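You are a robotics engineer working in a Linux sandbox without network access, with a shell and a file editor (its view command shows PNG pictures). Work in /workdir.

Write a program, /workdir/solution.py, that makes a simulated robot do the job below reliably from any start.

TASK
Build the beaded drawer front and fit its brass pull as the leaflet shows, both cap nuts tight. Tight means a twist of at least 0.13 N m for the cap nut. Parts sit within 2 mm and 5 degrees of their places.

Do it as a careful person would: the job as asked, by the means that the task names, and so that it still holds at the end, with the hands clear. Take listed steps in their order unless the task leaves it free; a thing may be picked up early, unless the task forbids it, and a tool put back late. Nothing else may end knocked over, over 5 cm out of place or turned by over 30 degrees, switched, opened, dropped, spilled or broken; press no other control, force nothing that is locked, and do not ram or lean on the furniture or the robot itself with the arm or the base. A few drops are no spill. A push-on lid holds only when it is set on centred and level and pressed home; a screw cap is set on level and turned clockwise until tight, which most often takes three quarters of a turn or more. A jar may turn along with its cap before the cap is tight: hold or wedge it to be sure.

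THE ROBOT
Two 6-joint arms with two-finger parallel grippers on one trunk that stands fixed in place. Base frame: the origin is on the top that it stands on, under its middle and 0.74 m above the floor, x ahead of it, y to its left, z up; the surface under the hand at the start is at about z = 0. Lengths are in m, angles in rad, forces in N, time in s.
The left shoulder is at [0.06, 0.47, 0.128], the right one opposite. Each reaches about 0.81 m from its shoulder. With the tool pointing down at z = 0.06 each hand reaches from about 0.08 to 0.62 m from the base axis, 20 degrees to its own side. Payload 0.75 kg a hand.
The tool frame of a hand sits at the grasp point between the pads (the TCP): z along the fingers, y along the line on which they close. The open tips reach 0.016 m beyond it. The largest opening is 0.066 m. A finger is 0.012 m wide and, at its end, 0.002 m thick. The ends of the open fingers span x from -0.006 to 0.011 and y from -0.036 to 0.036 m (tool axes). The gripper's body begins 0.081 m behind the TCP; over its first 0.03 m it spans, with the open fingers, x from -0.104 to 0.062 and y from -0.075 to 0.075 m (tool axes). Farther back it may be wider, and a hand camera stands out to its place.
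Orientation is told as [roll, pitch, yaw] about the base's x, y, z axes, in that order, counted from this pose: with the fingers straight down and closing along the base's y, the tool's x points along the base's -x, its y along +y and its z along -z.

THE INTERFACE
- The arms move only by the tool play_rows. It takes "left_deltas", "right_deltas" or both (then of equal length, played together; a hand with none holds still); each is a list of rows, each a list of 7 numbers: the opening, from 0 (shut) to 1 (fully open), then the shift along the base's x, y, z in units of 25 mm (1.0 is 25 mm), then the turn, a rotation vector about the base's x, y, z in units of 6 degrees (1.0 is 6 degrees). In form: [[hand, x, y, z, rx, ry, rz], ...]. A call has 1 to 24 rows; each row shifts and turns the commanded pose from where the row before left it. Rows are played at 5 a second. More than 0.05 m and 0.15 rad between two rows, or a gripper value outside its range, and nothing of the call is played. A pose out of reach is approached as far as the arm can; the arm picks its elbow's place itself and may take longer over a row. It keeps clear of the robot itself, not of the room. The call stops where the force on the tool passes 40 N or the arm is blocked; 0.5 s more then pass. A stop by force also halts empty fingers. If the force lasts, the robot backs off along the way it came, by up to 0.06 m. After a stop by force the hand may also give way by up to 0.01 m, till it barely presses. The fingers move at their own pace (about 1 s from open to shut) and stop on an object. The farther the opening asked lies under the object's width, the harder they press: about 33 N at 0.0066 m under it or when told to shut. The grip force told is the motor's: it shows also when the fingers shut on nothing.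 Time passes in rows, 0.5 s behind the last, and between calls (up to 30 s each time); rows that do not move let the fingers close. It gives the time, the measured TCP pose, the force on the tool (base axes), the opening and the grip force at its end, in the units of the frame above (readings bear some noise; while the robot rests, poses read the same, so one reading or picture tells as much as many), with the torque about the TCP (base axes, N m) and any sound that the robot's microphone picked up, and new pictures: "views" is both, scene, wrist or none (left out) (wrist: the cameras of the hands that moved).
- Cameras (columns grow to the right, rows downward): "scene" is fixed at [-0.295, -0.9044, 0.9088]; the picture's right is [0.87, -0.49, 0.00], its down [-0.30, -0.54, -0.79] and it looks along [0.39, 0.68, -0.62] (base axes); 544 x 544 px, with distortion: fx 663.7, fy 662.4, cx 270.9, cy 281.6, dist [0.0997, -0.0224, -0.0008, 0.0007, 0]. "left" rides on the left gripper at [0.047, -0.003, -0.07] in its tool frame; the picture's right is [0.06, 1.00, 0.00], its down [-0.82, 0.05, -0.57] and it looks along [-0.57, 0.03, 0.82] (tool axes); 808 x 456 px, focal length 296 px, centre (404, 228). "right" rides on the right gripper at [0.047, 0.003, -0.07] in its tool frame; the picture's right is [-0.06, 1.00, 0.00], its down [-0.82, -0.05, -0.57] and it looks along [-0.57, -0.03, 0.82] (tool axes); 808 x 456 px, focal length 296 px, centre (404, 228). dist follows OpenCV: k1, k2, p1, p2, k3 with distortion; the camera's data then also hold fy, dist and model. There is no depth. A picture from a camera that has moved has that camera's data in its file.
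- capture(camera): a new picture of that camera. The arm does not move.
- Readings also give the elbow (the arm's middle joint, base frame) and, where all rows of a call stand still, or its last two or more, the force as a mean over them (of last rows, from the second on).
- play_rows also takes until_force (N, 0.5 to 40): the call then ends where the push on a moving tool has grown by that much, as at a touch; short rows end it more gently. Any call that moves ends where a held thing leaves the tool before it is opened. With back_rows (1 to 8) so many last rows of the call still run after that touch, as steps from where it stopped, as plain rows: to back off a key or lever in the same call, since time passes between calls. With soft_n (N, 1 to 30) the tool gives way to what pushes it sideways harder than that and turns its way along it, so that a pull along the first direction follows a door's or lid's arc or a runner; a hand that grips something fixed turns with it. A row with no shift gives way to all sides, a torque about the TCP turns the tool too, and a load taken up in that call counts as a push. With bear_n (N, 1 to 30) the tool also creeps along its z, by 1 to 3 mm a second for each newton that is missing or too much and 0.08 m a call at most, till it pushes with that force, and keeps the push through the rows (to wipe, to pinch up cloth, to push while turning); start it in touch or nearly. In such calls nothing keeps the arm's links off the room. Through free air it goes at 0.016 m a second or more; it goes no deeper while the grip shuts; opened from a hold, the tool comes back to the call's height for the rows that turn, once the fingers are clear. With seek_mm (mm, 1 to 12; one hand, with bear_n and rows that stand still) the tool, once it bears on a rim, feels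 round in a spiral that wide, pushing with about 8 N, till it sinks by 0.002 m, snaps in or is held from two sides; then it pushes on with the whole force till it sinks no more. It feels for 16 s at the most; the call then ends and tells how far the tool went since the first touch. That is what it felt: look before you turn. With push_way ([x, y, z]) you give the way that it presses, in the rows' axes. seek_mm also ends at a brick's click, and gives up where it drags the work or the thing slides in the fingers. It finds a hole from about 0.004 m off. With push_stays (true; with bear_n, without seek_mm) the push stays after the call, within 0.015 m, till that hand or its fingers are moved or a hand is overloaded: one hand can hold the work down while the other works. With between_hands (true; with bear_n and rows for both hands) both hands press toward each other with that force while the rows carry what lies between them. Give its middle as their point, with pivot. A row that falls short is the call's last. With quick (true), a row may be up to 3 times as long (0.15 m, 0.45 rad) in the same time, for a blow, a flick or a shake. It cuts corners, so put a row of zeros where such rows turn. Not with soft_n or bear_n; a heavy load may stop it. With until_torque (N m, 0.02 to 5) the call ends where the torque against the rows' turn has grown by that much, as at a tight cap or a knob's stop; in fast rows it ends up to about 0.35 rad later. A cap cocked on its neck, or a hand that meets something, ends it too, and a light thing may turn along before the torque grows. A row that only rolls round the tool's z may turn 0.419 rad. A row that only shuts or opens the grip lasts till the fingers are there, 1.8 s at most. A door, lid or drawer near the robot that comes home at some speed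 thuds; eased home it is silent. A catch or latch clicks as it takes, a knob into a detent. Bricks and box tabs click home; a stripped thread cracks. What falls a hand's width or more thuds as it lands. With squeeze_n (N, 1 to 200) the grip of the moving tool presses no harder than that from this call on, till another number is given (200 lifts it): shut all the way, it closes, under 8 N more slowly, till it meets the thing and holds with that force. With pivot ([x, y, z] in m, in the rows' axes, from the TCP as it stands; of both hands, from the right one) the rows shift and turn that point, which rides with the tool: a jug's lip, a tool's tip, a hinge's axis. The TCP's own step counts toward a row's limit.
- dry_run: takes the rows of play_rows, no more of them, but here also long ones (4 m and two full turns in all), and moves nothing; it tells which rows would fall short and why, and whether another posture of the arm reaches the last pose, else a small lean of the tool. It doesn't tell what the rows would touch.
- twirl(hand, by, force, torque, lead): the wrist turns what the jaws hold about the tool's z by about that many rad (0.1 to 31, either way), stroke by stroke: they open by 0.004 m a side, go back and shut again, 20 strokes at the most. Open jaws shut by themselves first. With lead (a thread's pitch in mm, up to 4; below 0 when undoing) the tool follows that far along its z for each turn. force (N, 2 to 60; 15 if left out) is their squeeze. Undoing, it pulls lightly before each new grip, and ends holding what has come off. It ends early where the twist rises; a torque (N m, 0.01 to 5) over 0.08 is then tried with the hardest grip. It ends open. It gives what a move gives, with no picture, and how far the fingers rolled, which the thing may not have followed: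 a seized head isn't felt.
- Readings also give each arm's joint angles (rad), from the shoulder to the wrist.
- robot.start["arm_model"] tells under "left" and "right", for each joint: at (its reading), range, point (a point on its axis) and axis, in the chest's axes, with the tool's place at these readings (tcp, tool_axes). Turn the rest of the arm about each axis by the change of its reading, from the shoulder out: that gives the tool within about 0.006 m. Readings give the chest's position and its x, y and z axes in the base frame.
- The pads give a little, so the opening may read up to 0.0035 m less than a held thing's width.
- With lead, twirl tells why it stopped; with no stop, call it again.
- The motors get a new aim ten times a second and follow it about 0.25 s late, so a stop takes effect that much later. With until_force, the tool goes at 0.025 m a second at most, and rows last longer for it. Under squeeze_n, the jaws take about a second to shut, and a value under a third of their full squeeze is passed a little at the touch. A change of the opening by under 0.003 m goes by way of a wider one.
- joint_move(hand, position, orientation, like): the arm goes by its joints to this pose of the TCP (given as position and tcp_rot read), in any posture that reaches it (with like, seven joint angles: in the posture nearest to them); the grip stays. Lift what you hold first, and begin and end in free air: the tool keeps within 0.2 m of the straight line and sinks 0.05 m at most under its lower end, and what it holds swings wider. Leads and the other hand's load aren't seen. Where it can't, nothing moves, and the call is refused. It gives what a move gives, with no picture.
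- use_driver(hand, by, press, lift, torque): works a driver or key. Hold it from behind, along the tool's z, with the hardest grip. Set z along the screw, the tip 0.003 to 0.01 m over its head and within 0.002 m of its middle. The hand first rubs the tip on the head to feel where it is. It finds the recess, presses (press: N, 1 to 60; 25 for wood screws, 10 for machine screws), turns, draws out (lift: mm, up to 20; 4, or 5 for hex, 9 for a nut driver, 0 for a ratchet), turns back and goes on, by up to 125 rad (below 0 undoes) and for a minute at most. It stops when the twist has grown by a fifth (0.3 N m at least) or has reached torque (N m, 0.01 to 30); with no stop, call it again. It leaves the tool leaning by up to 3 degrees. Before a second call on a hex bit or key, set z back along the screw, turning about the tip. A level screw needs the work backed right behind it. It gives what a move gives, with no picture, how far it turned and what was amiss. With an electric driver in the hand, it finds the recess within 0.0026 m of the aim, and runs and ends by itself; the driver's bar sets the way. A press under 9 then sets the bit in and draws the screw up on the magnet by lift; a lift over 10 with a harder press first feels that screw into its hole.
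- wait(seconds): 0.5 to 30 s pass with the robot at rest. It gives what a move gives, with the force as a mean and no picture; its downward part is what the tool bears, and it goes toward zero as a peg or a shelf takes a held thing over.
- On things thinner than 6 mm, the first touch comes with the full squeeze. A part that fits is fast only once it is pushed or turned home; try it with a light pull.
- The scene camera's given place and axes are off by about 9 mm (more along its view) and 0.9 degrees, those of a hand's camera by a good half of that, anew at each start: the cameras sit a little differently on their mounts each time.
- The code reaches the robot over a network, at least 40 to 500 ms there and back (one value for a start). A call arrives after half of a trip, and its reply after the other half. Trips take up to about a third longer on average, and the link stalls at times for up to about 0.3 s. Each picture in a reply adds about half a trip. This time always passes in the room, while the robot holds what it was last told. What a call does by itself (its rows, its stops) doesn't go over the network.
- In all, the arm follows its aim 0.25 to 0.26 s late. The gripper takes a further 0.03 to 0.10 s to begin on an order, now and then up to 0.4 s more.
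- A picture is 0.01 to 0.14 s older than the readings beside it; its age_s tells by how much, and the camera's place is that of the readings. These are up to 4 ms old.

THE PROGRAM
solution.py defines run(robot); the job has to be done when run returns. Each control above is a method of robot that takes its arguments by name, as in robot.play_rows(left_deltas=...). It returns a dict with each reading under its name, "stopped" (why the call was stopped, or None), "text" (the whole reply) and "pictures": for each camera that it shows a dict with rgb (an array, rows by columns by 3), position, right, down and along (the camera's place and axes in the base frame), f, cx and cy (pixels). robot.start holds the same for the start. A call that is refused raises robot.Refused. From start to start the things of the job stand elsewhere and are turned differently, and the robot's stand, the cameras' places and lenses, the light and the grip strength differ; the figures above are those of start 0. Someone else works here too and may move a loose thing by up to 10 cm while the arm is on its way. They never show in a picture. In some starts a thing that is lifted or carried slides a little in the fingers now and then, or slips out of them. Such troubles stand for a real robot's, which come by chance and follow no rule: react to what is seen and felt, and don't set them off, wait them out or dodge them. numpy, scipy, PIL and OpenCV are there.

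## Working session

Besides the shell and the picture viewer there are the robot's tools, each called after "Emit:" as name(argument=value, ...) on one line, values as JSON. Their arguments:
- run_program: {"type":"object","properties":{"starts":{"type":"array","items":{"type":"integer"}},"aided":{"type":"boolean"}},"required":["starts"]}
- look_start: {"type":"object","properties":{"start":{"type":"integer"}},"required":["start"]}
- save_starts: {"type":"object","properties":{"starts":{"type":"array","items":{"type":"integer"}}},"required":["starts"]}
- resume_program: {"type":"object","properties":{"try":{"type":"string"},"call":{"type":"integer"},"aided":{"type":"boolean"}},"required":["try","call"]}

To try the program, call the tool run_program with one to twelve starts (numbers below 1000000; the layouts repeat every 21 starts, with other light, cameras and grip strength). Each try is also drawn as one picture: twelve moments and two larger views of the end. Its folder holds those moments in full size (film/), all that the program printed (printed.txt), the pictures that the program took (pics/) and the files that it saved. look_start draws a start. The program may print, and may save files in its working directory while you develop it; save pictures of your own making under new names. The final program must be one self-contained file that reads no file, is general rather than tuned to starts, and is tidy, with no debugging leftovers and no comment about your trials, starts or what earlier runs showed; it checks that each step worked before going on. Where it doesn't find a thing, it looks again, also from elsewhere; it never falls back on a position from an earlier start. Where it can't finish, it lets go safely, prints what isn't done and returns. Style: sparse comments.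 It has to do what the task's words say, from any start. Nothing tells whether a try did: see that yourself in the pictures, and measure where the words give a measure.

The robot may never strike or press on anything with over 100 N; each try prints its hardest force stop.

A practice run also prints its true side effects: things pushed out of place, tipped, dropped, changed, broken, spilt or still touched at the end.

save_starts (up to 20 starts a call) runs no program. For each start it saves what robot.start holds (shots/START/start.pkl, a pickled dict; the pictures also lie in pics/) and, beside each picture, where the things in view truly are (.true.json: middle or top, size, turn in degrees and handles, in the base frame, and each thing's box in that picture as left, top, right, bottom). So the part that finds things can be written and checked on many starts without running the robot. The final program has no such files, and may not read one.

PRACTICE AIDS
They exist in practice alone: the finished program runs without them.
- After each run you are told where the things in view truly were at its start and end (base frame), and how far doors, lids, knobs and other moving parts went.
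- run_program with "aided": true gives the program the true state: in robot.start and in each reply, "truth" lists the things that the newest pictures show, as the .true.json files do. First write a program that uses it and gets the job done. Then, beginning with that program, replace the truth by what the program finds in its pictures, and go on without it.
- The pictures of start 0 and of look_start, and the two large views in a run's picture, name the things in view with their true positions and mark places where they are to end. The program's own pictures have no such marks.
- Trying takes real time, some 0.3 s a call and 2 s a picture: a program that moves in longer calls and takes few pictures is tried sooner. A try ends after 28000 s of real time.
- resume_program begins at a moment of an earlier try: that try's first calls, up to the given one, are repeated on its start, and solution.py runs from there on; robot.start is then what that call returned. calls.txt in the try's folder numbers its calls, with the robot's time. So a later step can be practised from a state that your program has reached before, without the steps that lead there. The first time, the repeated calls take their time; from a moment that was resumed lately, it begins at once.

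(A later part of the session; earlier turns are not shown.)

```bash
cd /workdir; cat src/e_arm.py src/f_plan.py
```

```text
# ---------------------------------------------------------------- moving the arms

OPENING = 0.066


class Trouble(Exception):
    """A step did not go as planned."""


class Arm(Linkage):
    """Commands an arm joint by joint, ahead of each joint by its droop and its friction."""

    DROOP = np.array([0, 0.032, 0.038, 0, 0.03, 0])
    FRICTION = np.array([5.5, 11, 8, 0, 0, 5]) * MM
    FINE = [1, 3, 4]

    def __init__(self, belief, side, robot):
        super().__init__(belief, side, robot.start)
        self.robot, self.grip, self.aim = robot, 1.0, self.q
        self.bias = np.zeros(6)

    def lead(self, q, way):
        return q + self.DROOP * self.levers(q) + self.bias + way * self.FRICTION

    def learn(self, way, gain):
        behind = self.aim - self.lead(self.q, way)
        self.bias += np.where(self.FRICTION > 0, gain * (abs(way) > 0.9), 0.3) * np.clip(behind, -8 * MM, 8 * MM)

    def call(self, name, **arguments):
        try:
            self.reply = getattr(self.robot, name)(**arguments)
        except self.robot.Refused as refusal:
            raise Trouble(str(refusal)) from None
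        self.take(self.reply)
        return self.reply

    def jump(self, T):
        """Goes by the joints through free air; afterwards the commanded pose is known exactly."""
        self.aim = self.lead(self.joints_for(T), 0)
        T = self.chain(self.aim)[0]
        angles = Rotation.from_matrix((T @ DOWN)[:3, :3]).as_euler('xyz')
        self.call('joint_move', hand=self.side, position=T[:3, 3].tolist(), orientation=angles.tolist())

    def play(self, aims, picture=False, **options):
        poses = [self.chain(q)[0] for q in (self.aim, *aims)]
        rows = []
        for A, B in zip(poses, poses[1:]):
            move, swing = (B - A)[:3, 3], rotvec(B @ inv(A))
            count = 1 + int(max(norm(move) / 0.048, norm(swing) / 0.145))
            rows += [[self.grip, *(move / 0.025 / count), *(swing / np.radians(6) / count)]] * count
        for first in range(0, len(rows), 24):
            views = 'wrist' if picture and first + 24 >= len(rows) else 'none'
            batch = {self.side + '_deltas': np.array(rows[first:first + 24]).tolist()}
            self.call('play_rows', views=views, **batch, **options)
            if self.reply['stopped']:
                self.aim = self.lead(self.q, 0)
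                raise Trouble(self.reply['stopped'])
        self.aim = aims[-1]

    def route(self, goals, pace):
        """Joint angles along straight lines of the tool, eased at each goal."""
        path = [self.q]
        for goal in goals:
            q0, q1 = path[-1], self.joints_for(goal)
            a, b = self.chain(q0)[0][:3, 3], self.chain(q1)[0][:3, 3]
            turning = max(abs(q1 - q0)[[0, 5]].sum(), abs(q1 - q0)[3:].max())
            count = int(np.ceil(1.3 * max(norm(b - a) / pace, turning / 0.09, 1)))
            shares = np.arange(1, count + 1) / count
            shares -= 0.3 * np.sin(2 * np.pi * shares) / (2 * np.pi)
            line = [pose(self.chain(q0 + f * (q1 - q0))[0][:3, :3], a + f * (b - a)) for f in shares]
            path += list(np.clip(self.solve(np.array(line)), self.LOW, self.HIGH))

    def glide(self, *goals, pace=0.025, picture=False, free=True):
        path = self.route(goals, pace)
        ways = np.clip(np.diff(path, axis=0) / (0.2 * MM), -1, 1)
        aims = [self.lead(q, way) for q, way in zip(path[1:], ways)]
        self.play(aims + aims[-1:] * picture, picture)
        if free:
            self.learn(ways[-1] * (abs(path[-1] - path[-3]) > 2 * MM), 0.3 if pace > 0.01 else 0.5)

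    def settle(self, goal, within=2.5, rounds=4):
        """Closes in on a pose till no joint with friction is more than so many mrad off."""
        for _ in range(rounds):
            change = self.joints_for(goal) - self.q
            off = (abs(change) > within * MM * np.array([1, 1.5, 1.5, 1, 1, 1])) & (self.FRICTION > 0)
            if not off.any():
                return
            change *= off | (self.FRICTION == 0)
            count = 2 + int(abs(change).max() / 0.02)
            self.play([self.lead(self.q + change * (k + 1) / count, np.sign(change)) for k in range(count)])
            self.learn(np.sign(change), 0.6)

    def creep(self, point, goals, picture=False, **options):
        """Takes a point that rides on the tool through nearby goals, by shoulder and wrist alone."""
        twists = self.chain(self.q)[1][:, self.FINE]
        changes = np.zeros((len(goals), 6))
        changes[:, self.FINE] = np.linalg.solve(twists[:3] + np.cross(twists[3:].T, point).T, (goals - point).T).T
        self.play([self.lead(self.q + c, np.clip(c / MM, -1, 1)) for c in changes], picture, **options)

    def roll(self, angle, pace=0.4, picture=False, **options):
        """Turns the last joint alone to this angle; tells whether something stopped it."""
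        change = angle - self.aim[5]
        count = 1 + int(abs(change) / pace)
        axis = self.chain(self.aim)[0][:3, 2]
        rows = [[self.grip, 0, 0, 0, *(axis * change / count / np.radians(6)).tolist()]] * count
        options[self.side + '_deltas'] = rows + [[self.grip, 0, 0, 0, 0, 0, 0]] * picture
        stopped = self.call('play_rows', views='wrist' if picture else 'none', **options)['stopped']
        self.aim = self.lead(self.q, 0) if stopped else np.r_[self.aim[:5], angle]
        return stopped

    @property
    def twist(self):
        return self.reply[self.side + '_ft_torque'][2]

    def set_grip(self, width, picture=False):
        self.grip = float(np.clip(width / OPENING, 0, 1))
        self.play([self.lead(self.q, 0)] * 2, picture)

    def facing(self, azimuth, radius, height, tilt=0, roll=0):
        """A tool pose round the shoulder, its angles in degrees and mirrored for the right arm."""
        side = np.sign(self.shoulder[1])
        return (flat(*self.shoulder[:2], height, side * np.radians(azimuth)) @ shift(x=radius)
                @ turn(1, -np.radians(tilt)) @ DOWN @ turn(2, side * np.radians(roll)))

    def within_reach(self, T):
        """The pose, drawn toward the shoulder as far as it has to be."""
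        inward = (self.shoulder - T[:3, 3] + self.links[2] * T[:3, 2])[:2]
        tries = np.array([shift(*d * inward / norm(inward)) @ T for d in np.arange(0, 0.2, 0.002)])
        return tries[np.argmax(self.solve(tries)[:, 2] - self.slack(self.q)[2] > self.LOW[2] + 0.04)]


# ---------------------------------------------------------------- choosing grasps and ways

FINGERTIPS = shift(2.6 * MM, 0, 16 * MM)
CARRY = 0.09


def opening_for(shape):
    return shape.size[1] + 0.015


def drawn_back(tool, distance):
    """The tool pose moved as nearly upward as it can be without going sideways between the fingers."""
    up = np.cross(tool[:3, 1], np.cross((0, 0, 1), tool[:3, 1]))
    return shift(*distance * up / norm(up)) @ tool


def grasp_at(shape, x, degrees=0):
    centre = shift(z=FINGERTIPS[2, 3]) if shape is SHAPES[NUT] else FINGERTIPS
    tilt = np.radians(degrees)
    return shift(x, 0, shape.size[2] - shape.depth + 3 * MM * abs(np.sin(tilt))) @ turn(1, tilt) @ DOWN @ inv(centre)


def grasps(shape):
    """Tool poses in a part's frame, and what each costs."""
    length = shape.size[0]
    places, tilts = (0, -0.15 * length, 0.15 * length) if length > 0.05 else (0,), range(-30, 31, 10)
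    if shape.upright is not None and 'bead' in shape.kind:
        places, tilts = np.array([-1, 1]) * min(0.18 * length, 0.025), range(-20, 21, 10)
    elif shape.upright is not None and shape.axis == 1:
        tilts = range(-45, 46, 5)
    options = list(itertools.product(places, tilts, (0, np.pi) if len(shape.turns) == 1 else (0,)))
    return (np.array([turn(2, yaw) @ grasp_at(shape, x, tilt) for x, tilt, yaw in options]),
            np.array([80 * abs(x) + 4 * np.radians(tilt) ** 2 for x, tilt, _ in options]))


def hand_points(opening):
    """Points on the hand, and the room that each should have under it."""
    wedge = finger_shape(opening).solids[0].points
    tips = np.vstack([wedge[:4] + f * (wedge[4:] - wedge[:4]) for f in (0, 0.05, 0.12, 0.25, 0.5, 1)])
    body = np.array(list(itertools.product((-104, -50, 10, 62), (-75, -25, 25, 75), (-81,)))) * MM
    points = np.vstack([tips, tips * (1, -1, 1), body])
    return points, 0.15 * (FINGERTIPS[2, 3] - points[:, 2])


def look_up(heights, points):
    i, j = np.moveaxis(np.rint((points[..., :2] - CORNER) / CELL).astype(int), -1, 0)
    return heights[np.clip(j, 0, CELLS[1] - 1), np.clip(i, 0, CELLS[0] - 1)]


class Terrain:
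    """Heights over the table of all that is not held."""

    def __init__(self, world, without=None):
        self.front, self.tops = world.front, np.zeros(CELLS[::-1], np.float32)
        solids = [apply(thing.pose, solid.points) for thing in world.things
                  if thing is not without for solid in thing.shape.solids]
        for points in sorted(solids, key=lambda p: p[:, 2].max()):
            cv2.fillConvexPoly(self.tops, footprint(points), points[:, 2].max())
        self.tops = np.maximum(self.tops, world.heights)
        self.broad = cv2.dilate(self.tops, np.ones((7, 7)))
        for point in world.bad_spots:
            self.broad[disc(point[:2], 0.015) > 0] = 0.1

    def intrusion(self, points, room):
        return np.maximum(0, (look_up(self.tops, points) + room - points[..., 2]).max(-1))

    def effort(self, arm, tools, opening, rise=0.022):
        """Cost of working at each of these tool poses; infinite out of reach."""
        leeway = np.minimum(arm.leeway(tools), arm.leeway(shift(z=rise) @ tools))
        cost, ok = np.full(leeway.shape, np.inf), leeway > 0
        points, room = hand_points(opening)
        depth = self.intrusion(apply(tools[ok], points), room)
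        cost[ok] = 6 * np.exp(-leeway[ok] / 0.13) + 2 * np.sqrt(depth / MM) + depth / (5 * MM)
        return cost

    def spots(self, shape, count, margin=0.005):
        """Level places between the arms where a part can be set down, and what each costs."""
        steps = np.arange(-0.4, 0.4, 0.01)
        grid = self.front.pose @ np.array([shift(x, y) for x in steps for y in steps])
        grid = grid[(abs(grid[:, 1, 3]) < 0.2) & (abs(grid[:, 0, 3] - 0.3) < 0.2)]
        spots = (grid[:, None] @ turn(2, np.radians(np.arange(0, 180, 15)))).reshape(-1, 4, 4)
        along, across = (np.linspace(-side / 2, side / 2, 2 + int(side / 0.007)) for side in shape.size[:2] + 2 * margin)
        points = apply(spots, np.array(list(itertools.product(along, across, (0,)))))
        top = spots[:, 2, 3] = look_up(self.broad, points).max(1)
        level = (look_up(self.tops, points) > top[:, None] - 2 * MM).mean(1)
        known = (top < 2 * MM) | (abs(top - 0.026) < 2 * MM) & (shape.solids[0].stuff == BRASS)
        cost = 10 * (1 - level) + 2 * (top < 0.02)
        keep = np.random.default_rng(0).permutation(np.flatnonzero((level > 0.85) & known))
        keep = keep[np.argsort(cost[keep].round(1), kind='stable')[:count]]
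        return spots[keep], cost[keep]

    def way(self, arm, goal, load):
        """Poses to pass on the way to a goal so that the hand and its load stay clear."""
        points, room = hand_points(OPENING)
        if load:
            outline = np.linspace(load.shape.corners[:4], load.shape.corners[4:], 9).reshape(-1, 3)
            points, room = np.vstack([points, apply(load.local, outline)]), np.r_[room, np.zeros(len(outline))]
        middle = arm.true_pose((arm.q + arm.joints_for(goal)) / 2)
        inward = (arm.shoulder - middle[:3, 3])[:2]
        options = [(0, [goal])] + [(0.02 * (pull + rise), [shift(*pull * inward / norm(inward), rise) @ middle, goal])
                                   for pull, rise in ((0.07, 0.03), (0.14, 0.03), (0.1, 0.09))]

        def cost(option):
            tools = np.array([arm.true_pose(q) for q in arm.route(option[1], 0.04)])
            return option[0] + self.intrusion(apply(tools, points), room + 0.012).max()
        return min(options, key=cost)[1]


class Planner:
    """Finds the cheapest way to bring a part to its goal, directly or by way of a spot on which it rests.

    The goal of an upright part is its place; that of a toppled one is a pose from which it falls the right way.
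    """

    RELAY = 4

    def __init__(self, world, arms, part, target):
        self.arms, self.part, self.shape = arms, part, part.shape
        self.terrain = Terrain(world, part)
        self.grasps, self.costs = grasps(self.shape)
        self.turns = self.shape.turns
        self.goals, self.extra = target @ self.turns, 0
        if self.shape.upright is not None and 'bead' not in part.kind:
            self.goals, self.extra = self.brinks()

    def brinks(self):
        shape = self.shape
        spots, cost = self.terrain.spots(shape, 1200 // len(self.turns), 0.012)
        balance = np.degrees(np.arctan2(shape.size[1 - shape.axis], shape.size[2]))
        options = [(spots @ turn(2, yaw) @ shape.rolled(shape.axis, -balance - more) @ symmetry, cost + 40 / more)
                   for yaw in (0, np.pi) for more in (14, 24) for symmetry in self.turns]
        return np.concatenate([poses for poses, _ in options]), np.concatenate([cost for _, cost in options])[:, None]

    def efforts(self, arm, poses, grasps):
        """Costs by pose, symmetry and grasp."""
        tools = (poses[:, None] @ self.turns)[:, :, None] @ grasps
        return self.terrain.effort(arm, tools, opening_for(self.shape))

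    def finish(self, arm, grasps):
        """Costs by goal and grasp."""
        if self.shape.upright is not None:
            if 'bead' in self.part.kind:
                return np.zeros((1, len(grasps)))
            return self.terrain.effort(arm, self.goals[:, None] @ grasps, opening_for(self.shape)) + self.extra
        tools = (shift(z=0.008) @ self.goals)[:, None] @ grasps
        cost = self.terrain.effort(arm, tools, self.shape.size[1], 0.04 if self.part.kind == FOOT else 0.014)
        if self.part.kind == NUT:
            # a nut is turned about the tool's axis, and its first stroke has to be a long one
            cost[:, grasps[:, 2, 2] > -0.995] = np.inf
            cost += 2 * np.maximum(0, arm.solve(tools)[..., 5] + 1.5)
        return cost

    def onward(self):
        """Spots, and the cost of finishing from each."""
        spots, cost = self.terrain.spots(self.shape, 5000 // max(2, len(self.turns)))
        if len(self.turns) == 1:
            spots, cost = np.concatenate([spots, spots @ turn(2, np.pi)]), np.tile(cost, 2)
        best = np.full(len(spots), np.inf)
        for arm in self.arms:
            rest = self.finish(arm, self.grasps).min(0, initial=np.inf) + self.costs
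            ok = np.isfinite(rest)
            if ok.any():
                best = np.minimum(best, (self.efforts(arm, spots, self.grasps[ok]).min(1) + rest[ok]).min(1))
        ok = np.isfinite(best)
        return spots[ok], (best + cost + self.RELAY)[ok]

    def pick(self):
        """The cheapest first step: its cost, the arm, the part's symmetry and the grasp."""
        starts = np.array([self.efforts(arm, self.part.pose[None], self.grasps)[0] + self.costs for arm in self.arms])
        rests = np.array([self.finish(arm, self.grasps).min(0, initial=np.inf) for arm in self.arms])
        if (starts + rests[:, None]).min() > self.RELAY + 2:
            spots, onward = self.onward()
            for k, arm in enumerate(self.arms):
                ok = np.isfinite(starts[k]).any(0)
                if ok.any() and len(spots):
                    relay = (self.efforts(arm, spots, self.grasps[ok]).min(1) + onward[:, None]).min(0)
                    rests[k, ok] = np.minimum(rests[k, ok], relay)
        total = starts + rests[:, None]
        k, s, g = np.unravel_index(total.argmin(), total.shape)
        return total.min(), self.arms[k], self.turns[s], self.grasps[g]

    def put(self, arm, aside=False):
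        """Where the held part goes next: the pose, and whether that is its goal."""
        grasp = inv(self.part.local)[None]
        direct = self.finish(arm, grasp)[:, 0]
        cost = np.inf if aside else direct.min(initial=np.inf)
        if cost > self.RELAY + 2:
            spots, onward = self.onward()
            total = self.efforts(arm, spots, grasp)[..., 0] + onward[:, None]
            if len(spots) and total.min() < cost:
                k, s = np.unravel_index(total.argmin(), total.shape)
                return spots[k] @ self.turns[s], False
            if np.isinf(cost):
                raise Trouble('no place for the %s is within reach' % self.part.kind)
        return self.goals[direct.argmin()], True
```

```bash
cd /workdir; sed -n 1,300p src/g_job.py
```

```text
# ---------------------------------------------------------------- the job

# the leaflet's steps: part, its places on the drawer front (x, y in mm), its height there,
# its turn in degrees, and the height at which it first meets its dowels, groove or stud
STEPS = [('short frame piece', [(-130, 0), (130, 0)], 12, 90, 26),
         ('long frame piece', [(0, -70), (0, 70)], 12, 0, 26),
         ('long bead', [(0, -45), (0, 45)], 12, 0, 26),
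         ('short bead', [(-105, 0), (105, 0)], 12, 90, 26),
         (FOOT, [(-48, 0), (48, 0)], 26, 0, 62),
         (BAR, [(0, 0)], 46, 0, 62),
         (NUT, [(-48, 0), (48, 0)], 54, 0, 62)]
SURVEY = np.array([(-15, 0.2, 0.27, 0, 0), (-72, 0.2, 0.27, 0, 0), (-78, 0.34, 0.28, 0, 0), (-72, 0.47, 0.27, 12, 0),
                   (-55, 0.5, 0.22, 10, 75), (-55, 0.5, 0.22, 10, -75), (-48, 0.47, 0.27, 12, 0),
                   (-45, 0.34, 0.28, 0, 0), (-20, 0.47, 0.27, 12, 0), (-10, 0.34, 0.28, 0, 0)])
PARKED = (0, 0.22, 0.26)
MEETING = shift(0.27, 0, 0.13)
STROKE, LEAD, THREAD = 2.7, 1 * MM, 6 * MM
TIGHT = 0.13


def spiral(radius, count=12):
    angles = np.arange(count) * 2 * np.pi / 5.3
    return radius * np.sqrt(np.linspace(0.25, 1, count))[:, None] * np.c_[np.cos(angles), np.sin(angles), 0 * angles]


def FINGERTIPS_INV(part):
    return inv(part.local) @ FINGERTIPS


class Job:
    def __init__(self, robot):
        self.world = World()
        self.arms = [Arm(self.world.belief, side, robot) for side in ('left', 'right')]
        self.steps = [(kind, [flat(x * MM, y * MM, z * MM, np.radians(yaw)) for x, y in places], rim * MM)
                      for kind, places, z, yaw, rim in STEPS]
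        self.active, self.slot, self.surveys, self.attempts = None, 0, 0, 0
        self.last_seen, self.losses, self.faults = {}, dict.fromkeys(NEEDED, 0), []
        for arm in self.arms:
            arm.reply = robot.start
            self.world.open_view(arm)

    def load(self, arm):
        return next((thing for thing in self.world.things if thing.parent is arm), None)

    def use(self, arm):
        if self.active not in (None, arm):
            self.park(self.active)
        self.active = arm

    def park(self, arm):
        self.travel(arm, arm.facing(*PARKED), picture=False)

    def raised(self, arm, tool):
        """The tool pose at carrying height."""
        load = self.load(arm)
        lowest = (tool @ FINGERTIPS)[2, 3]
        if load:
            lowest = min(lowest, apply(tool @ load.local, load.shape.corners)[:, 2].min())
        return arm.within_reach(shift(z=max(0, CARRY - lowest)) @ tool)

    def travel(self, arm, goal, picture=True):
        start = self.raised(arm, arm.pose)
        if start[2, 3] > arm.pose[2, 3] + 0.01:
            arm.glide(start, pace=0.02)
        load = self.load(arm)
        arm.glide(*Terrain(self.world, load).way(arm, goal, load), picture=picture)

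    def recover(self):
        """Lifts the hands clear after a mishap, and checks that they still hold their loads."""
        for arm in sorted(self.arms, key=lambda arm: self.load(arm) is not None):
            part = self.load(arm)
            arm.play([arm.lead(arm.q, 0)] * 2)
            if part and arm.width < part.shape.size[1] - 4 * MM:
                self.lose(part, fell=True)
            if not self.load(arm):
                arm.set_grip(max(arm.width + 0.005, arm.grip * OPENING))
            if arm.pose[2, 3] < 0.18:
                arm.glide(arm.within_reach(drawn_back(arm.pose, 0.025)), pace=0.008)
                arm.glide(self.raised(arm, arm.pose))
            if arm is not self.active:
                self.park(arm)
            arm.jump(arm.pose)

    # ------------------------------------------------------------ looking for things

    def look(self, arm, tool, grip=0):
        arm.grip = 0 if self.load(arm) else grip
        self.travel(arm, arm.within_reach(tool))
        return self.world.open_view(arm)

    def look_around(self, point, arm=None, close=False):
        """Views of a point from three sides."""
        arm = arm or min(self.arms, key=lambda arm: norm(arm.shoulder - point) - 0.05 * (arm is self.active))
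        self.use(arm)
        x, y = (point - arm.shoulder)[:2]
        azimuth, radius = np.degrees(np.arctan2(y, x)) * np.sign(arm.shoulder[1]), np.hypot(x, y)
        reach = np.clip(radius, 0.2, 0.58 if close else 0.5)
        points, room = hand_points(OPENING)
        for roll in (-90, 0, 90):
            tool = arm.facing(azimuth, reach, 0.105 if close else 0.22, 150 * max(0, radius - reach), roll)
            tool = tool @ shift(x=0.02)
            rise = Terrain(self.world, self.load(arm)).intrusion(apply(tool, points), room + 0.01)
            yield self.look(arm, shift(z=min(rise, 0.06)) @ tool, close)

    def survey(self, fallen=None):
        world, views = self.world, []
        swerve = np.array([4, 0.02, -0.02, 0, 25]) * np.sin(2 * self.surveys)
        self.surveys += 1
        for arm in self.arms:
            self.use(arm)
            own = [self.look(arm, arm.facing(*outlook + swerve)) for outlook in SURVEY]
            if not world.calibrate(own) and world.front:
                own += self.look_around(world.front.pose[:3, 3], arm)
                world.calibrate(own)
            views += own
        if not world.front:
            raise Trouble('the drawer front is not found')
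        return world.discover(views) + (world.discover(views, fallen) if fallen else [])

    def find_front(self):
        """Looks for the drawer front afresh, for it may have been moved."""
        world = self.world
        for view in self.look_around(world.front.pose[:3, 3], self.active):
            score, T = world.sighting(view)
            if score:
                world.front.loosen(50, 50, 0, 0, 0, 300)
                if world.register(view, T):
                    return note('  front', world.front.pose[:3, 3] * 1e3)
        raise Trouble('the drawer front is not found')

    def lose(self, part, fell=False):
        self.last_seen[part.kind] = part.pose
        self.losses[part.kind] += 1 + fell
        self.world.remove(part)

    def look_for(self, kind, near, close, fallen):
        world, views = self.world, []
        for view in self.look_around(near[:3, 3], close=close):
            world.follow(view, world.front)
            views.append(view)
        found = [] if fallen else world.discover(views)
        return [t for t in found if t.kind == kind] or world.discover(views, kind, [near])

    def search(self, kind):
        """Looks where a part was last seen, then everywhere; one that may have fallen is then looked at closely."""
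        world, found, fallen = self.world, [], self.losses[kind] > 1
        if kind in self.last_seen:
            found = self.look_for(kind, self.last_seen.pop(kind), False, fallen)
        if not world.loose(kind):
            for thing in list(world.things):
                if any({kind, thing.kind} <= set(kinds) for kinds in LOOKALIKES):
                    world.remove(thing)
            found = self.survey(kind)
        for t in found: note('  found', t.kind, t.shape.upright is not None, t.pose[:3, 3] * 1e3, '%.2f' % t.strength)
        for part in found:
            if part.kind == kind and (fallen or part.shape.upright is not None):
                world.remove(part)
                for t in self.look_for(kind, part.pose, True, True): note('  close', t.kind, t.shape.upright is not None, t.pose[:3, 3] * 1e3, '%.2f' % t.strength)

    # ------------------------------------------------------------ taking and letting go

    def close_in(self, arm, part, grasp):
        """Brings the fingers round a part in two steps, each after a look at it."""
        world = self.world
        part.loosen(2, 2, 1, 3, 3, 20)
        for distance in (part.shape.depth + 0.012, 0):
            view = world.open_view(arm)
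            world.follow(view, world.front)
            if not world.follow(view, part, 3).good:
                return False
            arm.grip = opening_for(part.shape) / OPENING
            goal = arm.within_reach(drawn_back(part.pose @ grasp, distance))
            arm.glide(goal, pace=0.012 if distance else 0.006, picture=bool(distance))
        arm.settle(part.pose @ grasp, 2)
        return True

    def grip(self, arm, part, grasp):
        arm.set_grip(0)
        if not -4 * MM < arm.width - part.shape.size[1] < 1.5 * MM:
            arm.set_grip(max(opening_for(part.shape), arm.width + 0.006))
            return False
        part.loosen(1, 3, 0.7, 30, 15, 40)
        part.attach(arm)
        T, H = self.world.belief.relative(part, arm)
        self.world.belief.observe(H[1::2], offset(inv(T) @ inv(grasp))[1::2], np.array([0.3, 20, 10]) * MM)
        self.attempts = 0
        self.grasped = FINGERTIPS_INV(part)
        note('  grasp', offset(inv(grasp @ FINGERTIPS) @ self.grasped) * 1e3)
        return True

    def pick(self, arm, part, grasp):
        self.use(arm)
        arm.grip = 1
        self.travel(arm, self.raised(arm, part.pose @ grasp))
        if not self.close_in(arm, part, grasp):
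            self.lose(part)
            raise Trouble('the %s is not where it was' % part.kind)
        if not self.grip(arm, part, grasp):
            self.lose(part, fell=True)
            raise Trouble('the grip missed the %s' % part.kind)
        arm.glide(arm.within_reach(shift(z=0.022) @ arm.pose), pace=0.008)

    def release(self, arm, part, parent, gap):
        arm.set_grip(part.shape.size[1] + 2 * gap)
        part.attach(parent)
        part.loosen(3 if part.kind == 'long bead' else 1, 1, 3, 30, 30, 20)
        arm.glide(arm.within_reach(drawn_back(arm.pose, 0.024)), pace=0.008)
        arm.grip = 1
        arm.glide(self.raised(arm, arm.pose), pace=0.015, picture=True)
        return self.behold(arm, part)

    def behold(self, arm, part):
        view = self.world.open_view(arm)
        self.world.follow(view, self.world.front)
        return self.world.follow(view, part, 3).good

    def seated(self, arm, part, place, seen):
        """Whether a part that was let go lies at its place; in doubt it is looked at from both sides."""
        above = arm.pose
        for side in (1, -1, 0):
            miss = inv(place) @ part.local
            if part.kind == NUT:
                miss = miss @ turn(2, -yaw_of(miss))
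            _, aside, high = abs(apply(miss, part.shape.corners) - part.shape.corners).max(0)
            note('  placed', seen, offset(miss) * 1e3, '%.1f %.1f' % (aside * 1e3, high * 1e3))
            if seen and aside < 3 * MM and high < 3.5 * MM and abs(yaw_of(miss)) < np.radians(3.5):
                return True
            if side:
                way = self.world.front.pose[:3, :3] @ place[:3, 1]
                way *= side * np.sign(way @ (arm.shoulder - above[:3, 3]))
                part.loosen(1, 0.3, 3, 10, 30, 10)
                arm.glide(arm.within_reach(shift(*0.055 * way) @ above), picture=True)
                seen = self.behold(arm, part)
        return False

    def hand_over(self, giver, bead):
        """Rights a toppled bead: one hand holds it out aslant, and the other takes it from the top."""
        world, taker = self.world, self.arms[1 - self.arms.index(giver)]
        offered = MEETING @ turn(0, -np.sign(taker.shoulder[1]) * np.pi / 4) @ SHAPES[bead.kind].turns

        def hold_out():
            tools = offered @ inv(bead.local @ bead.shape.upright)
            self.travel(giver, tools[tools[:, 2, 2].argmin()])
            self.slacken(giver, bead, 2, 20)
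            view = world.open_view(giver)
            if not world.follow(view, bead, 6).good:
                raise Trouble('the %s is not seen in the hand' % bead.kind)
            return view.roundness(bead.shape, inv(view.pose) @ bead.pose)

        roundness = hold_out()
        note('  round', roundness)
        if roundness < 0:
            bead.relabel(turn(2, np.pi))
            note('  round', hold_out())
        lying, standing, held = bead.shape, SHAPES[bead.kind], FINGERTIPS_INV(bead)[0, 3]
        righting = lying.upright @ turn(2, np.pi * (held < 0))
        grasp = grasp_at(standing, abs(held) - min(0.36 * standing.size[0], 0.045))
        bead.relabel(righting)
        bead.shape = standing
        try:
            taker.grip = 1
            self.travel(taker, drawn_back(bead.pose @ grasp, 0.08))
            if not (self.close_in(taker, bead, grasp) and self.grip(taker, bead, grasp)):
                raise Trouble('the %s is not handed over' % bead.kind)
        except Trouble:
            bead.relabel(inv(righting))
            bead.shape = lying
            raise
        self.active = taker
        giver.set_grip(opening_for(lying))
        giver.glide(drawn_back(giver.pose, 0.06), pace=0.012)
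        self.park(giver)

    # ------------------------------------------------------------ setting down

    def slacken(self, arm, part, slide, swing):
        """Allows for a slide between the fingertips and a swing about them, in mm and mrad."""
        A = adjoint(inv(part.local) @ FINGERTIPS)
        self.world.belief.loosen(part.index, A @ spread(slide, 0.05, slide, 3, swing, 2) @ A.T)

    def look_down(self, arm, part, slide):
        """Measures the held part and the drawer front in one picture."""
        world = self.world
        self.slacken(arm, part, slide, 10 * slide)
        view = world.open_view(arm)
        held, front = world.follow(view, part, 3), world.follow(view, world.front, 3)
        if not held.good:
            held = world.follow(view, part, 6)
        if slide > 1 or not (held.good and front.good): note('  look', '%.2f %.2f' % (held.support, front.support), offset(inv(self.grasped) @ FINGERTIPS_INV(part)) * 1e3)
        return held.good, front.good

    def lay_down(self, arm, part, spot):
        def tool(height):
            return shift(z=height) @ spot @ inv(part.local)
        self.travel(arm, self.raised(arm, tool(0)))
        self.look_down(arm, part, 2)
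        arm.glide(arm.within_reach(tool(0.02)), pace=0.015, picture=True)
        self.look_down(arm, part, 0.5)
```

```bash
cd /workdir; sed -n 300,570p src/g_job.py
```

```text
        self.look_down(arm, part, 0.5)
        arm.glide(tool(0.004), pace=0.005)
        arm.settle(tool(0.004), 4)
        here = part.pose[:3, 3]
        arm.creep(here, np.linspace(here, np.r_[here[:2], spot[2, 3] - 0.004], 5))
        note('  down', (part.pose - spot)[:3, 3] * 1e3)
        if part.pose[2, 3] > spot[2, 3] + 0.006:
            self.world.bad_spots.append(spot[:3, 3])
            raise Trouble('the %s does not come to rest' % part.kind)
        return self.release(arm, part, None, 0.006)

    def insert(self, arm, part, place, rim):
        world = self.world

        def goal(height):
            return world.front.pose @ shift(z=height - place[2, 3]) @ place

        def tool(height):
            return goal(height) @ inv(part.local)

        def height():
            return (inv(world.front.pose) @ part.pose)[2, 3]

        def seat():
            """How low the part can go; on a bead the fingertips may meet the frame first."""
            tips = apply(inv(world.front.pose) @ arm.pose, hand_points(0)[0][:4])[:, 2].min()
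            return max(place[2, 3], height() - tips + 0.027) if 'bead' in part.kind else place[2, 3]

        def threaded():
            """Gives a nut its first turn, which has to draw it down the stud."""
            if height() > rim - 0.5 * MM:
                arm.creep(part.pose[:3, 3], goal(rim - 0.005)[:3, 3] + spiral(2 * MM))
            start = arm.q[5]
            arm.roll(STROKE, picture=True)
            self.look_down(arm, part, 0.3)
            note('  turned', offset(inv(goal(rim)) @ part.pose)[:3] * 1e3)
            if height() < rim - 1.2 * MM:
                return True
            arm.roll(start)
            return False

        def touch_down():
            for above in (0.011, 0.004):
                arm.glide(arm.within_reach(tool(rim + above)), pace=0.008, picture=True)
                self.look_down(arm, part, 0.3)
            arm.settle(tool(rim + 0.003), 2)
            note('  hover', offset(inv(goal(rim + 0.003)) @ part.pose) * 1e3, 'sd', np.sqrt(np.diag((lambda H: H @ world.belief.P @ H.T)(world.belief.relative(part, world.front)[1]))) * 1e3)
            arm.creep(part.pose[:3, 3], np.array([goal(rim + z * MM)[:3, 3] for z in (3, 2, 0.5, -1, -2.5, -4)]))
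            note('  first', offset(inv(goal(rim)) @ part.pose) * 1e3)

        def sink():
            """Pushes on while the part yields, and feels round where it does not."""
            last, radii = rim, [2, 3, 4]
            while height() > seat() + 1.5 * MM:
                now = height()
                if now < last - 1.8 * MM:
                    arm.glide(tool(max(seat() - 0.004, now - 0.022)), pace=0.005, free=False)
                elif radii and not (part.kind == 'long bead' and now < rim - 0.004 and len(radii) < 3):
                    arm.creep(part.pose[:3, 3], goal(now - 0.004)[:3, 3] + spiral(radii.pop(0) * MM))
                else:
                    return False
                last = now
                note('  push ', offset(inv(goal(seat())) @ part.pose) * 1e3, len(radii))
            return True

        self.travel(arm, self.raised(arm, tool(rim + 0.02)))
        held, front = self.look_down(arm, part, 3)
        if not front:
            self.find_front()
        if not (held and front):
            raise Trouble('the %s and its place are not both in sight' % part.kind)
        for _ in range(4):
            touch_down()
            if threaded() if part.kind == NUT else sink():
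                return
            if part.kind == 'long bead' and height() < rim - 0.004:
                self.measure_askew(arm, part, (place[2, 3], rim))
            self.slacken(arm, part, 0.3, 20)
            arm.glide(arm.within_reach(shift(z=rim + 0.012 - height()) @ arm.pose), pace=0.006)
        raise Trouble('the %s does not go in' % part.kind)

    def measure_askew(self, arm, part, levels):
        """A bead with one end in the groove and one on the frame shows how far along it is held."""
        belief = self.world.belief
        part.loosen(6, 0, 0, 0, 0, 0)
        self.slacken(arm, part, 0.5, 60)
        self.world.front.loosen(1, 1, 0, 0, 0, 5)
        arm.play([arm.aim], True)
        self.look_down(arm, part, 0.1)
        T, H = belief.relative(part, self.world.front)
        ends = np.array([-0.5, 0.5]) * part.shape.size[0] * np.sign(T[2, 0])
        note('  askew', T[:3, 3] * 1e3, '%.0f' % (T[2, 0] * 1e3))
        belief.observe(H[2] - ends[:, None] * H[4], levels - T[2, 3] - ends * T[2, 0], [0.4 * MM] * 2)

    # ------------------------------------------------------------ screwing down

    def round_nut(self, arm, nut, height):
        """The upright tool pose, at the wrist's present turn, with the fingertips so far above a nut's bottom."""
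        T = nut.pose @ shift(z=FINGERTIPS[2, 3] + height) @ DOWN
        return T @ turn(2, yaw_of(inv(T) @ arm.pose))

    def return_to(self, arm, nut):
        """Brings the fingers back round a nut that is on its stud."""
        world = self.world
        arm.grip = 1
        for height in (0.05, 0.025):
            arm.glide(arm.within_reach(self.round_nut(arm, nut, height)), pace=0.012, picture=True)
            world.front.loosen(2, 2, 0, 0, 0, 15)
            view = world.open_view(arm)
            if not world.follow(view, world.front, 3).good:
                self.find_front()
                raise Trouble('the drawer front has moved')
            if not world.follow(view, nut, 3).good:
                self.lose(nut, fell=True)
                raise Trouble('the cap nut has come off')
        arm.grip = opening_for(nut.shape) / OPENING
        arm.glide(arm.within_reach(self.round_nut(arm, nut, 0.0075)), pace=0.005)

    def regrip(self, arm, nut):
        """Lets go of a nut, winds the wrist back, looks and grips again well clear of the bar."""
        world = self.world
        arm.grip = opening_for(nut.shape) / OPENING
        arm.play([arm.aim])
        if arm.roll(-STROKE, picture=True):
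            raise Trouble('the wrist is held up')
        world.front.loosen(0.7, 0.7, 0, 0, 0, 6)
        view = world.open_view(arm)
        fits = world.follow(view, world.front, 3), world.follow(view, nut)
        note('  stroke', '%.2f %.2f' % (fits[0].support, fits[1].support), offset(inv(self.round_nut(arm, nut, 0.0065)) @ arm.pose)[:5] * 1e3, world.front.pose[:2, 3] * 1e3, '%.1f' % np.degrees(yaw_of(world.front.pose)))
        if not any(fit.good for fit in fits):
            raise Trouble('the cap nut is out of sight')
        arm.settle(self.round_nut(arm, nut, 0.0065), 2.5, 3)
        arm.grip = 0
        arm.play([arm.aim])
        if abs(arm.width - nut.shape.size[1]) > 4 * MM:
            raise Trouble('the grip missed the cap nut')

    def tighten(self, arm, nut, place):
        """Runs a nut down stroke by stroke, then twists it slowly and measures the twist."""
        free, stopped, best = [], False, 0
        for stroke in range(14):
            self.regrip(arm, nut)
            if stopped:
                twists = []
                while len(twists) < 10 and best < 1.5 * TIGHT:
                    arm.roll(arm.aim[5] + 0.045, 0.02)
                    twists.append(arm.twist - np.median(self.frictions))
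                    best = max(best, min(twists[-2:])) if len(twists) > 1 else best
                note('  twist', stroke, np.array(twists) * 100, 'free', np.array(self.frictions) * 100, 'w %.1f' % (arm.width * 1e3))
                if best > 1.2 * TIGHT:
                    break
                if best > 0.5 * TIGHT:
                    continue
            start, stopped = arm.q[5], arm.roll(STROKE, until_torque=0.08)
            nut.local[2, 3] = max(place[2, 3], nut.local[2, 3] - LEAD * (arm.q[5] - start) / (2 * np.pi))
            if not stopped:
                self.frictions.append(arm.twist)
        arm.grip = opening_for(nut.shape) / OPENING
        arm.play([arm.aim])
        return best

    def fasten(self, arm, nut, place):
        twist = self.tighten(arm, nut, place)
        nut.local = place.copy()
        seen = self.release(arm, nut, self.world.front, 0.0075)
        arm.jump(arm.pose)
        if not self.seated(arm, nut, place, seen) or twist < TIGHT:
            self.faults.append('a cap nut is not tight')
        self.world.merge(nut, place)

    # ------------------------------------------------------------ the steps

    def choose(self, kind, places):
        """The part and the place to go on with, and how to take the part."""
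        parts = self.world.loose(kind)
        if not parts:
            raise Trouble('no %s is found' % kind)
        plans = {(i, j): Planner(self.world, self.arms, part, self.world.front.pose @ place).pick()
                 for i, part in enumerate(parts) for j, place in enumerate(places)}

        def total(pair):
            """A part that has come to lie on the drawer front goes first."""
            rest = [plan[0] for (i, j), plan in plans.items() if i != pair[0] and j != pair[1]]
            in_the_way = self.world.on_front(*parts[pair[0]].pose[:2, 3])
            return min(plans[pair][0], 100) + 0.9 * min(*rest, 100, 100) - 10 * in_the_way
        i, j = min(plans, key=total)
        return parts[i], j, plans[i, j]

    def fetch(self, kind, places):
        if kind in self.last_seen or not self.world.loose(kind):
            self.search(kind)
        part, self.slot, (cost, arm, symmetry, grasp) = self.choose(kind, places)
        note(arm.robot.n, 'pick', kind, arm.side, 'cost %.1f' % cost, part.pose[:3, 3] * 1e3, 'tilt %.0f' % np.degrees(np.arcsin(grasp[0, 2])), 'x %.0f' % ((grasp @ FINGERTIPS)[0, 3] * 1e3), 'TOPPLED' * (part.shape.upright is not None))
        if np.isinf(cost):
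            self.lose(part)
            raise Trouble('the %s is out of reach' % kind)
        part.relabel(symmetry)
        self.pick(arm, part, grasp)

    def advance(self, kind, places, rim):
        """Takes a part one move nearer to one of these places."""
        world, arm = self.world, self.active
        for nut in world.loose(NUT):
            if nut.parent is world.front:
                self.return_to(arm, nut)
                self.fasten(arm, nut, places[self.slot])
                return places.pop(self.slot)
        if not self.load(arm):
            self.fetch(kind, places)
        arm, part = self.active, self.load(self.active)
        toppled, stuck = part.shape.upright is not None, self.attempts >= 2
        self.attempts += 1
        if toppled and 'bead' in kind and not stuck:
            return self.hand_over(arm, part)
        goal, final = Planner(world, self.arms, part, world.front.pose @ places[self.slot]).put(arm, stuck)
        note(arm.robot.n, '  put', final, goal[:3, 3] * 1e3, 'w %.1f' % (arm.width * 1e3))
        if toppled or not final:
            if not self.lay_down(arm, part, goal) or final or stuck:
                self.lose(part, fell=True)
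            return
        place = inv(world.front.pose) @ goal
        self.insert(arm, part, place, rim)
        if kind == NUT:
            self.frictions = [arm.twist]
            world.remove(part)
            nut = world.add(part.shape, shift(z=THREAD) @ place, spread(0.3, 0.3, 1, 1, 1, 1), world.front)
            self.fasten(arm, nut, place)
            return places.pop(self.slot)
        if not self.seated(arm, part, place, self.release(arm, part, world.front, 0.0025 if rim < 0.03 else 0.005)):
            part.attach(None)
            raise Trouble('the %s does not sit right' % kind)
        miss = offset(inv(place) @ part.local)
        world.merge(part, place @ flat(*np.clip(miss[:2], -0.6 * MM, 0.6 * MM), 0, miss[5] * (kind == FOOT)))
        places.pop(self.slot)

    def work(self):
        moves, upset = 0, False
        while self.steps and moves < 14:
            kind, places, rim = self.steps[0]
            count, moves = len(places), moves + 1
            try:
                if upset:
                    self.recover()
                upset = False
                checkpoint(self)
                if not self.world.front:
                    self.survey()
                self.advance(kind, places, rim)
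            except (Trouble, np.linalg.LinAlgError) as trouble:
                note(self.active.robot.n, 'TROUBLE', trouble)
                upset = True
            if len(places) < count:
                moves = 0
            if not places:
                self.steps.pop(0)

    def begin(self):
        for arm in self.arms:
            arm.jump(arm.facing(*PARKED))
        self.survey()

    def finish(self):
        """Sets down what is still held and takes the hand clear."""
        arm = self.active
        self.park(arm)
        for kind, places, _ in self.steps:
            self.faults.append('%d %s not fitted' % (len(places), kind))
        print('Not done: %s.' % '; '.join(self.faults) if self.faults else 'Done.')
```

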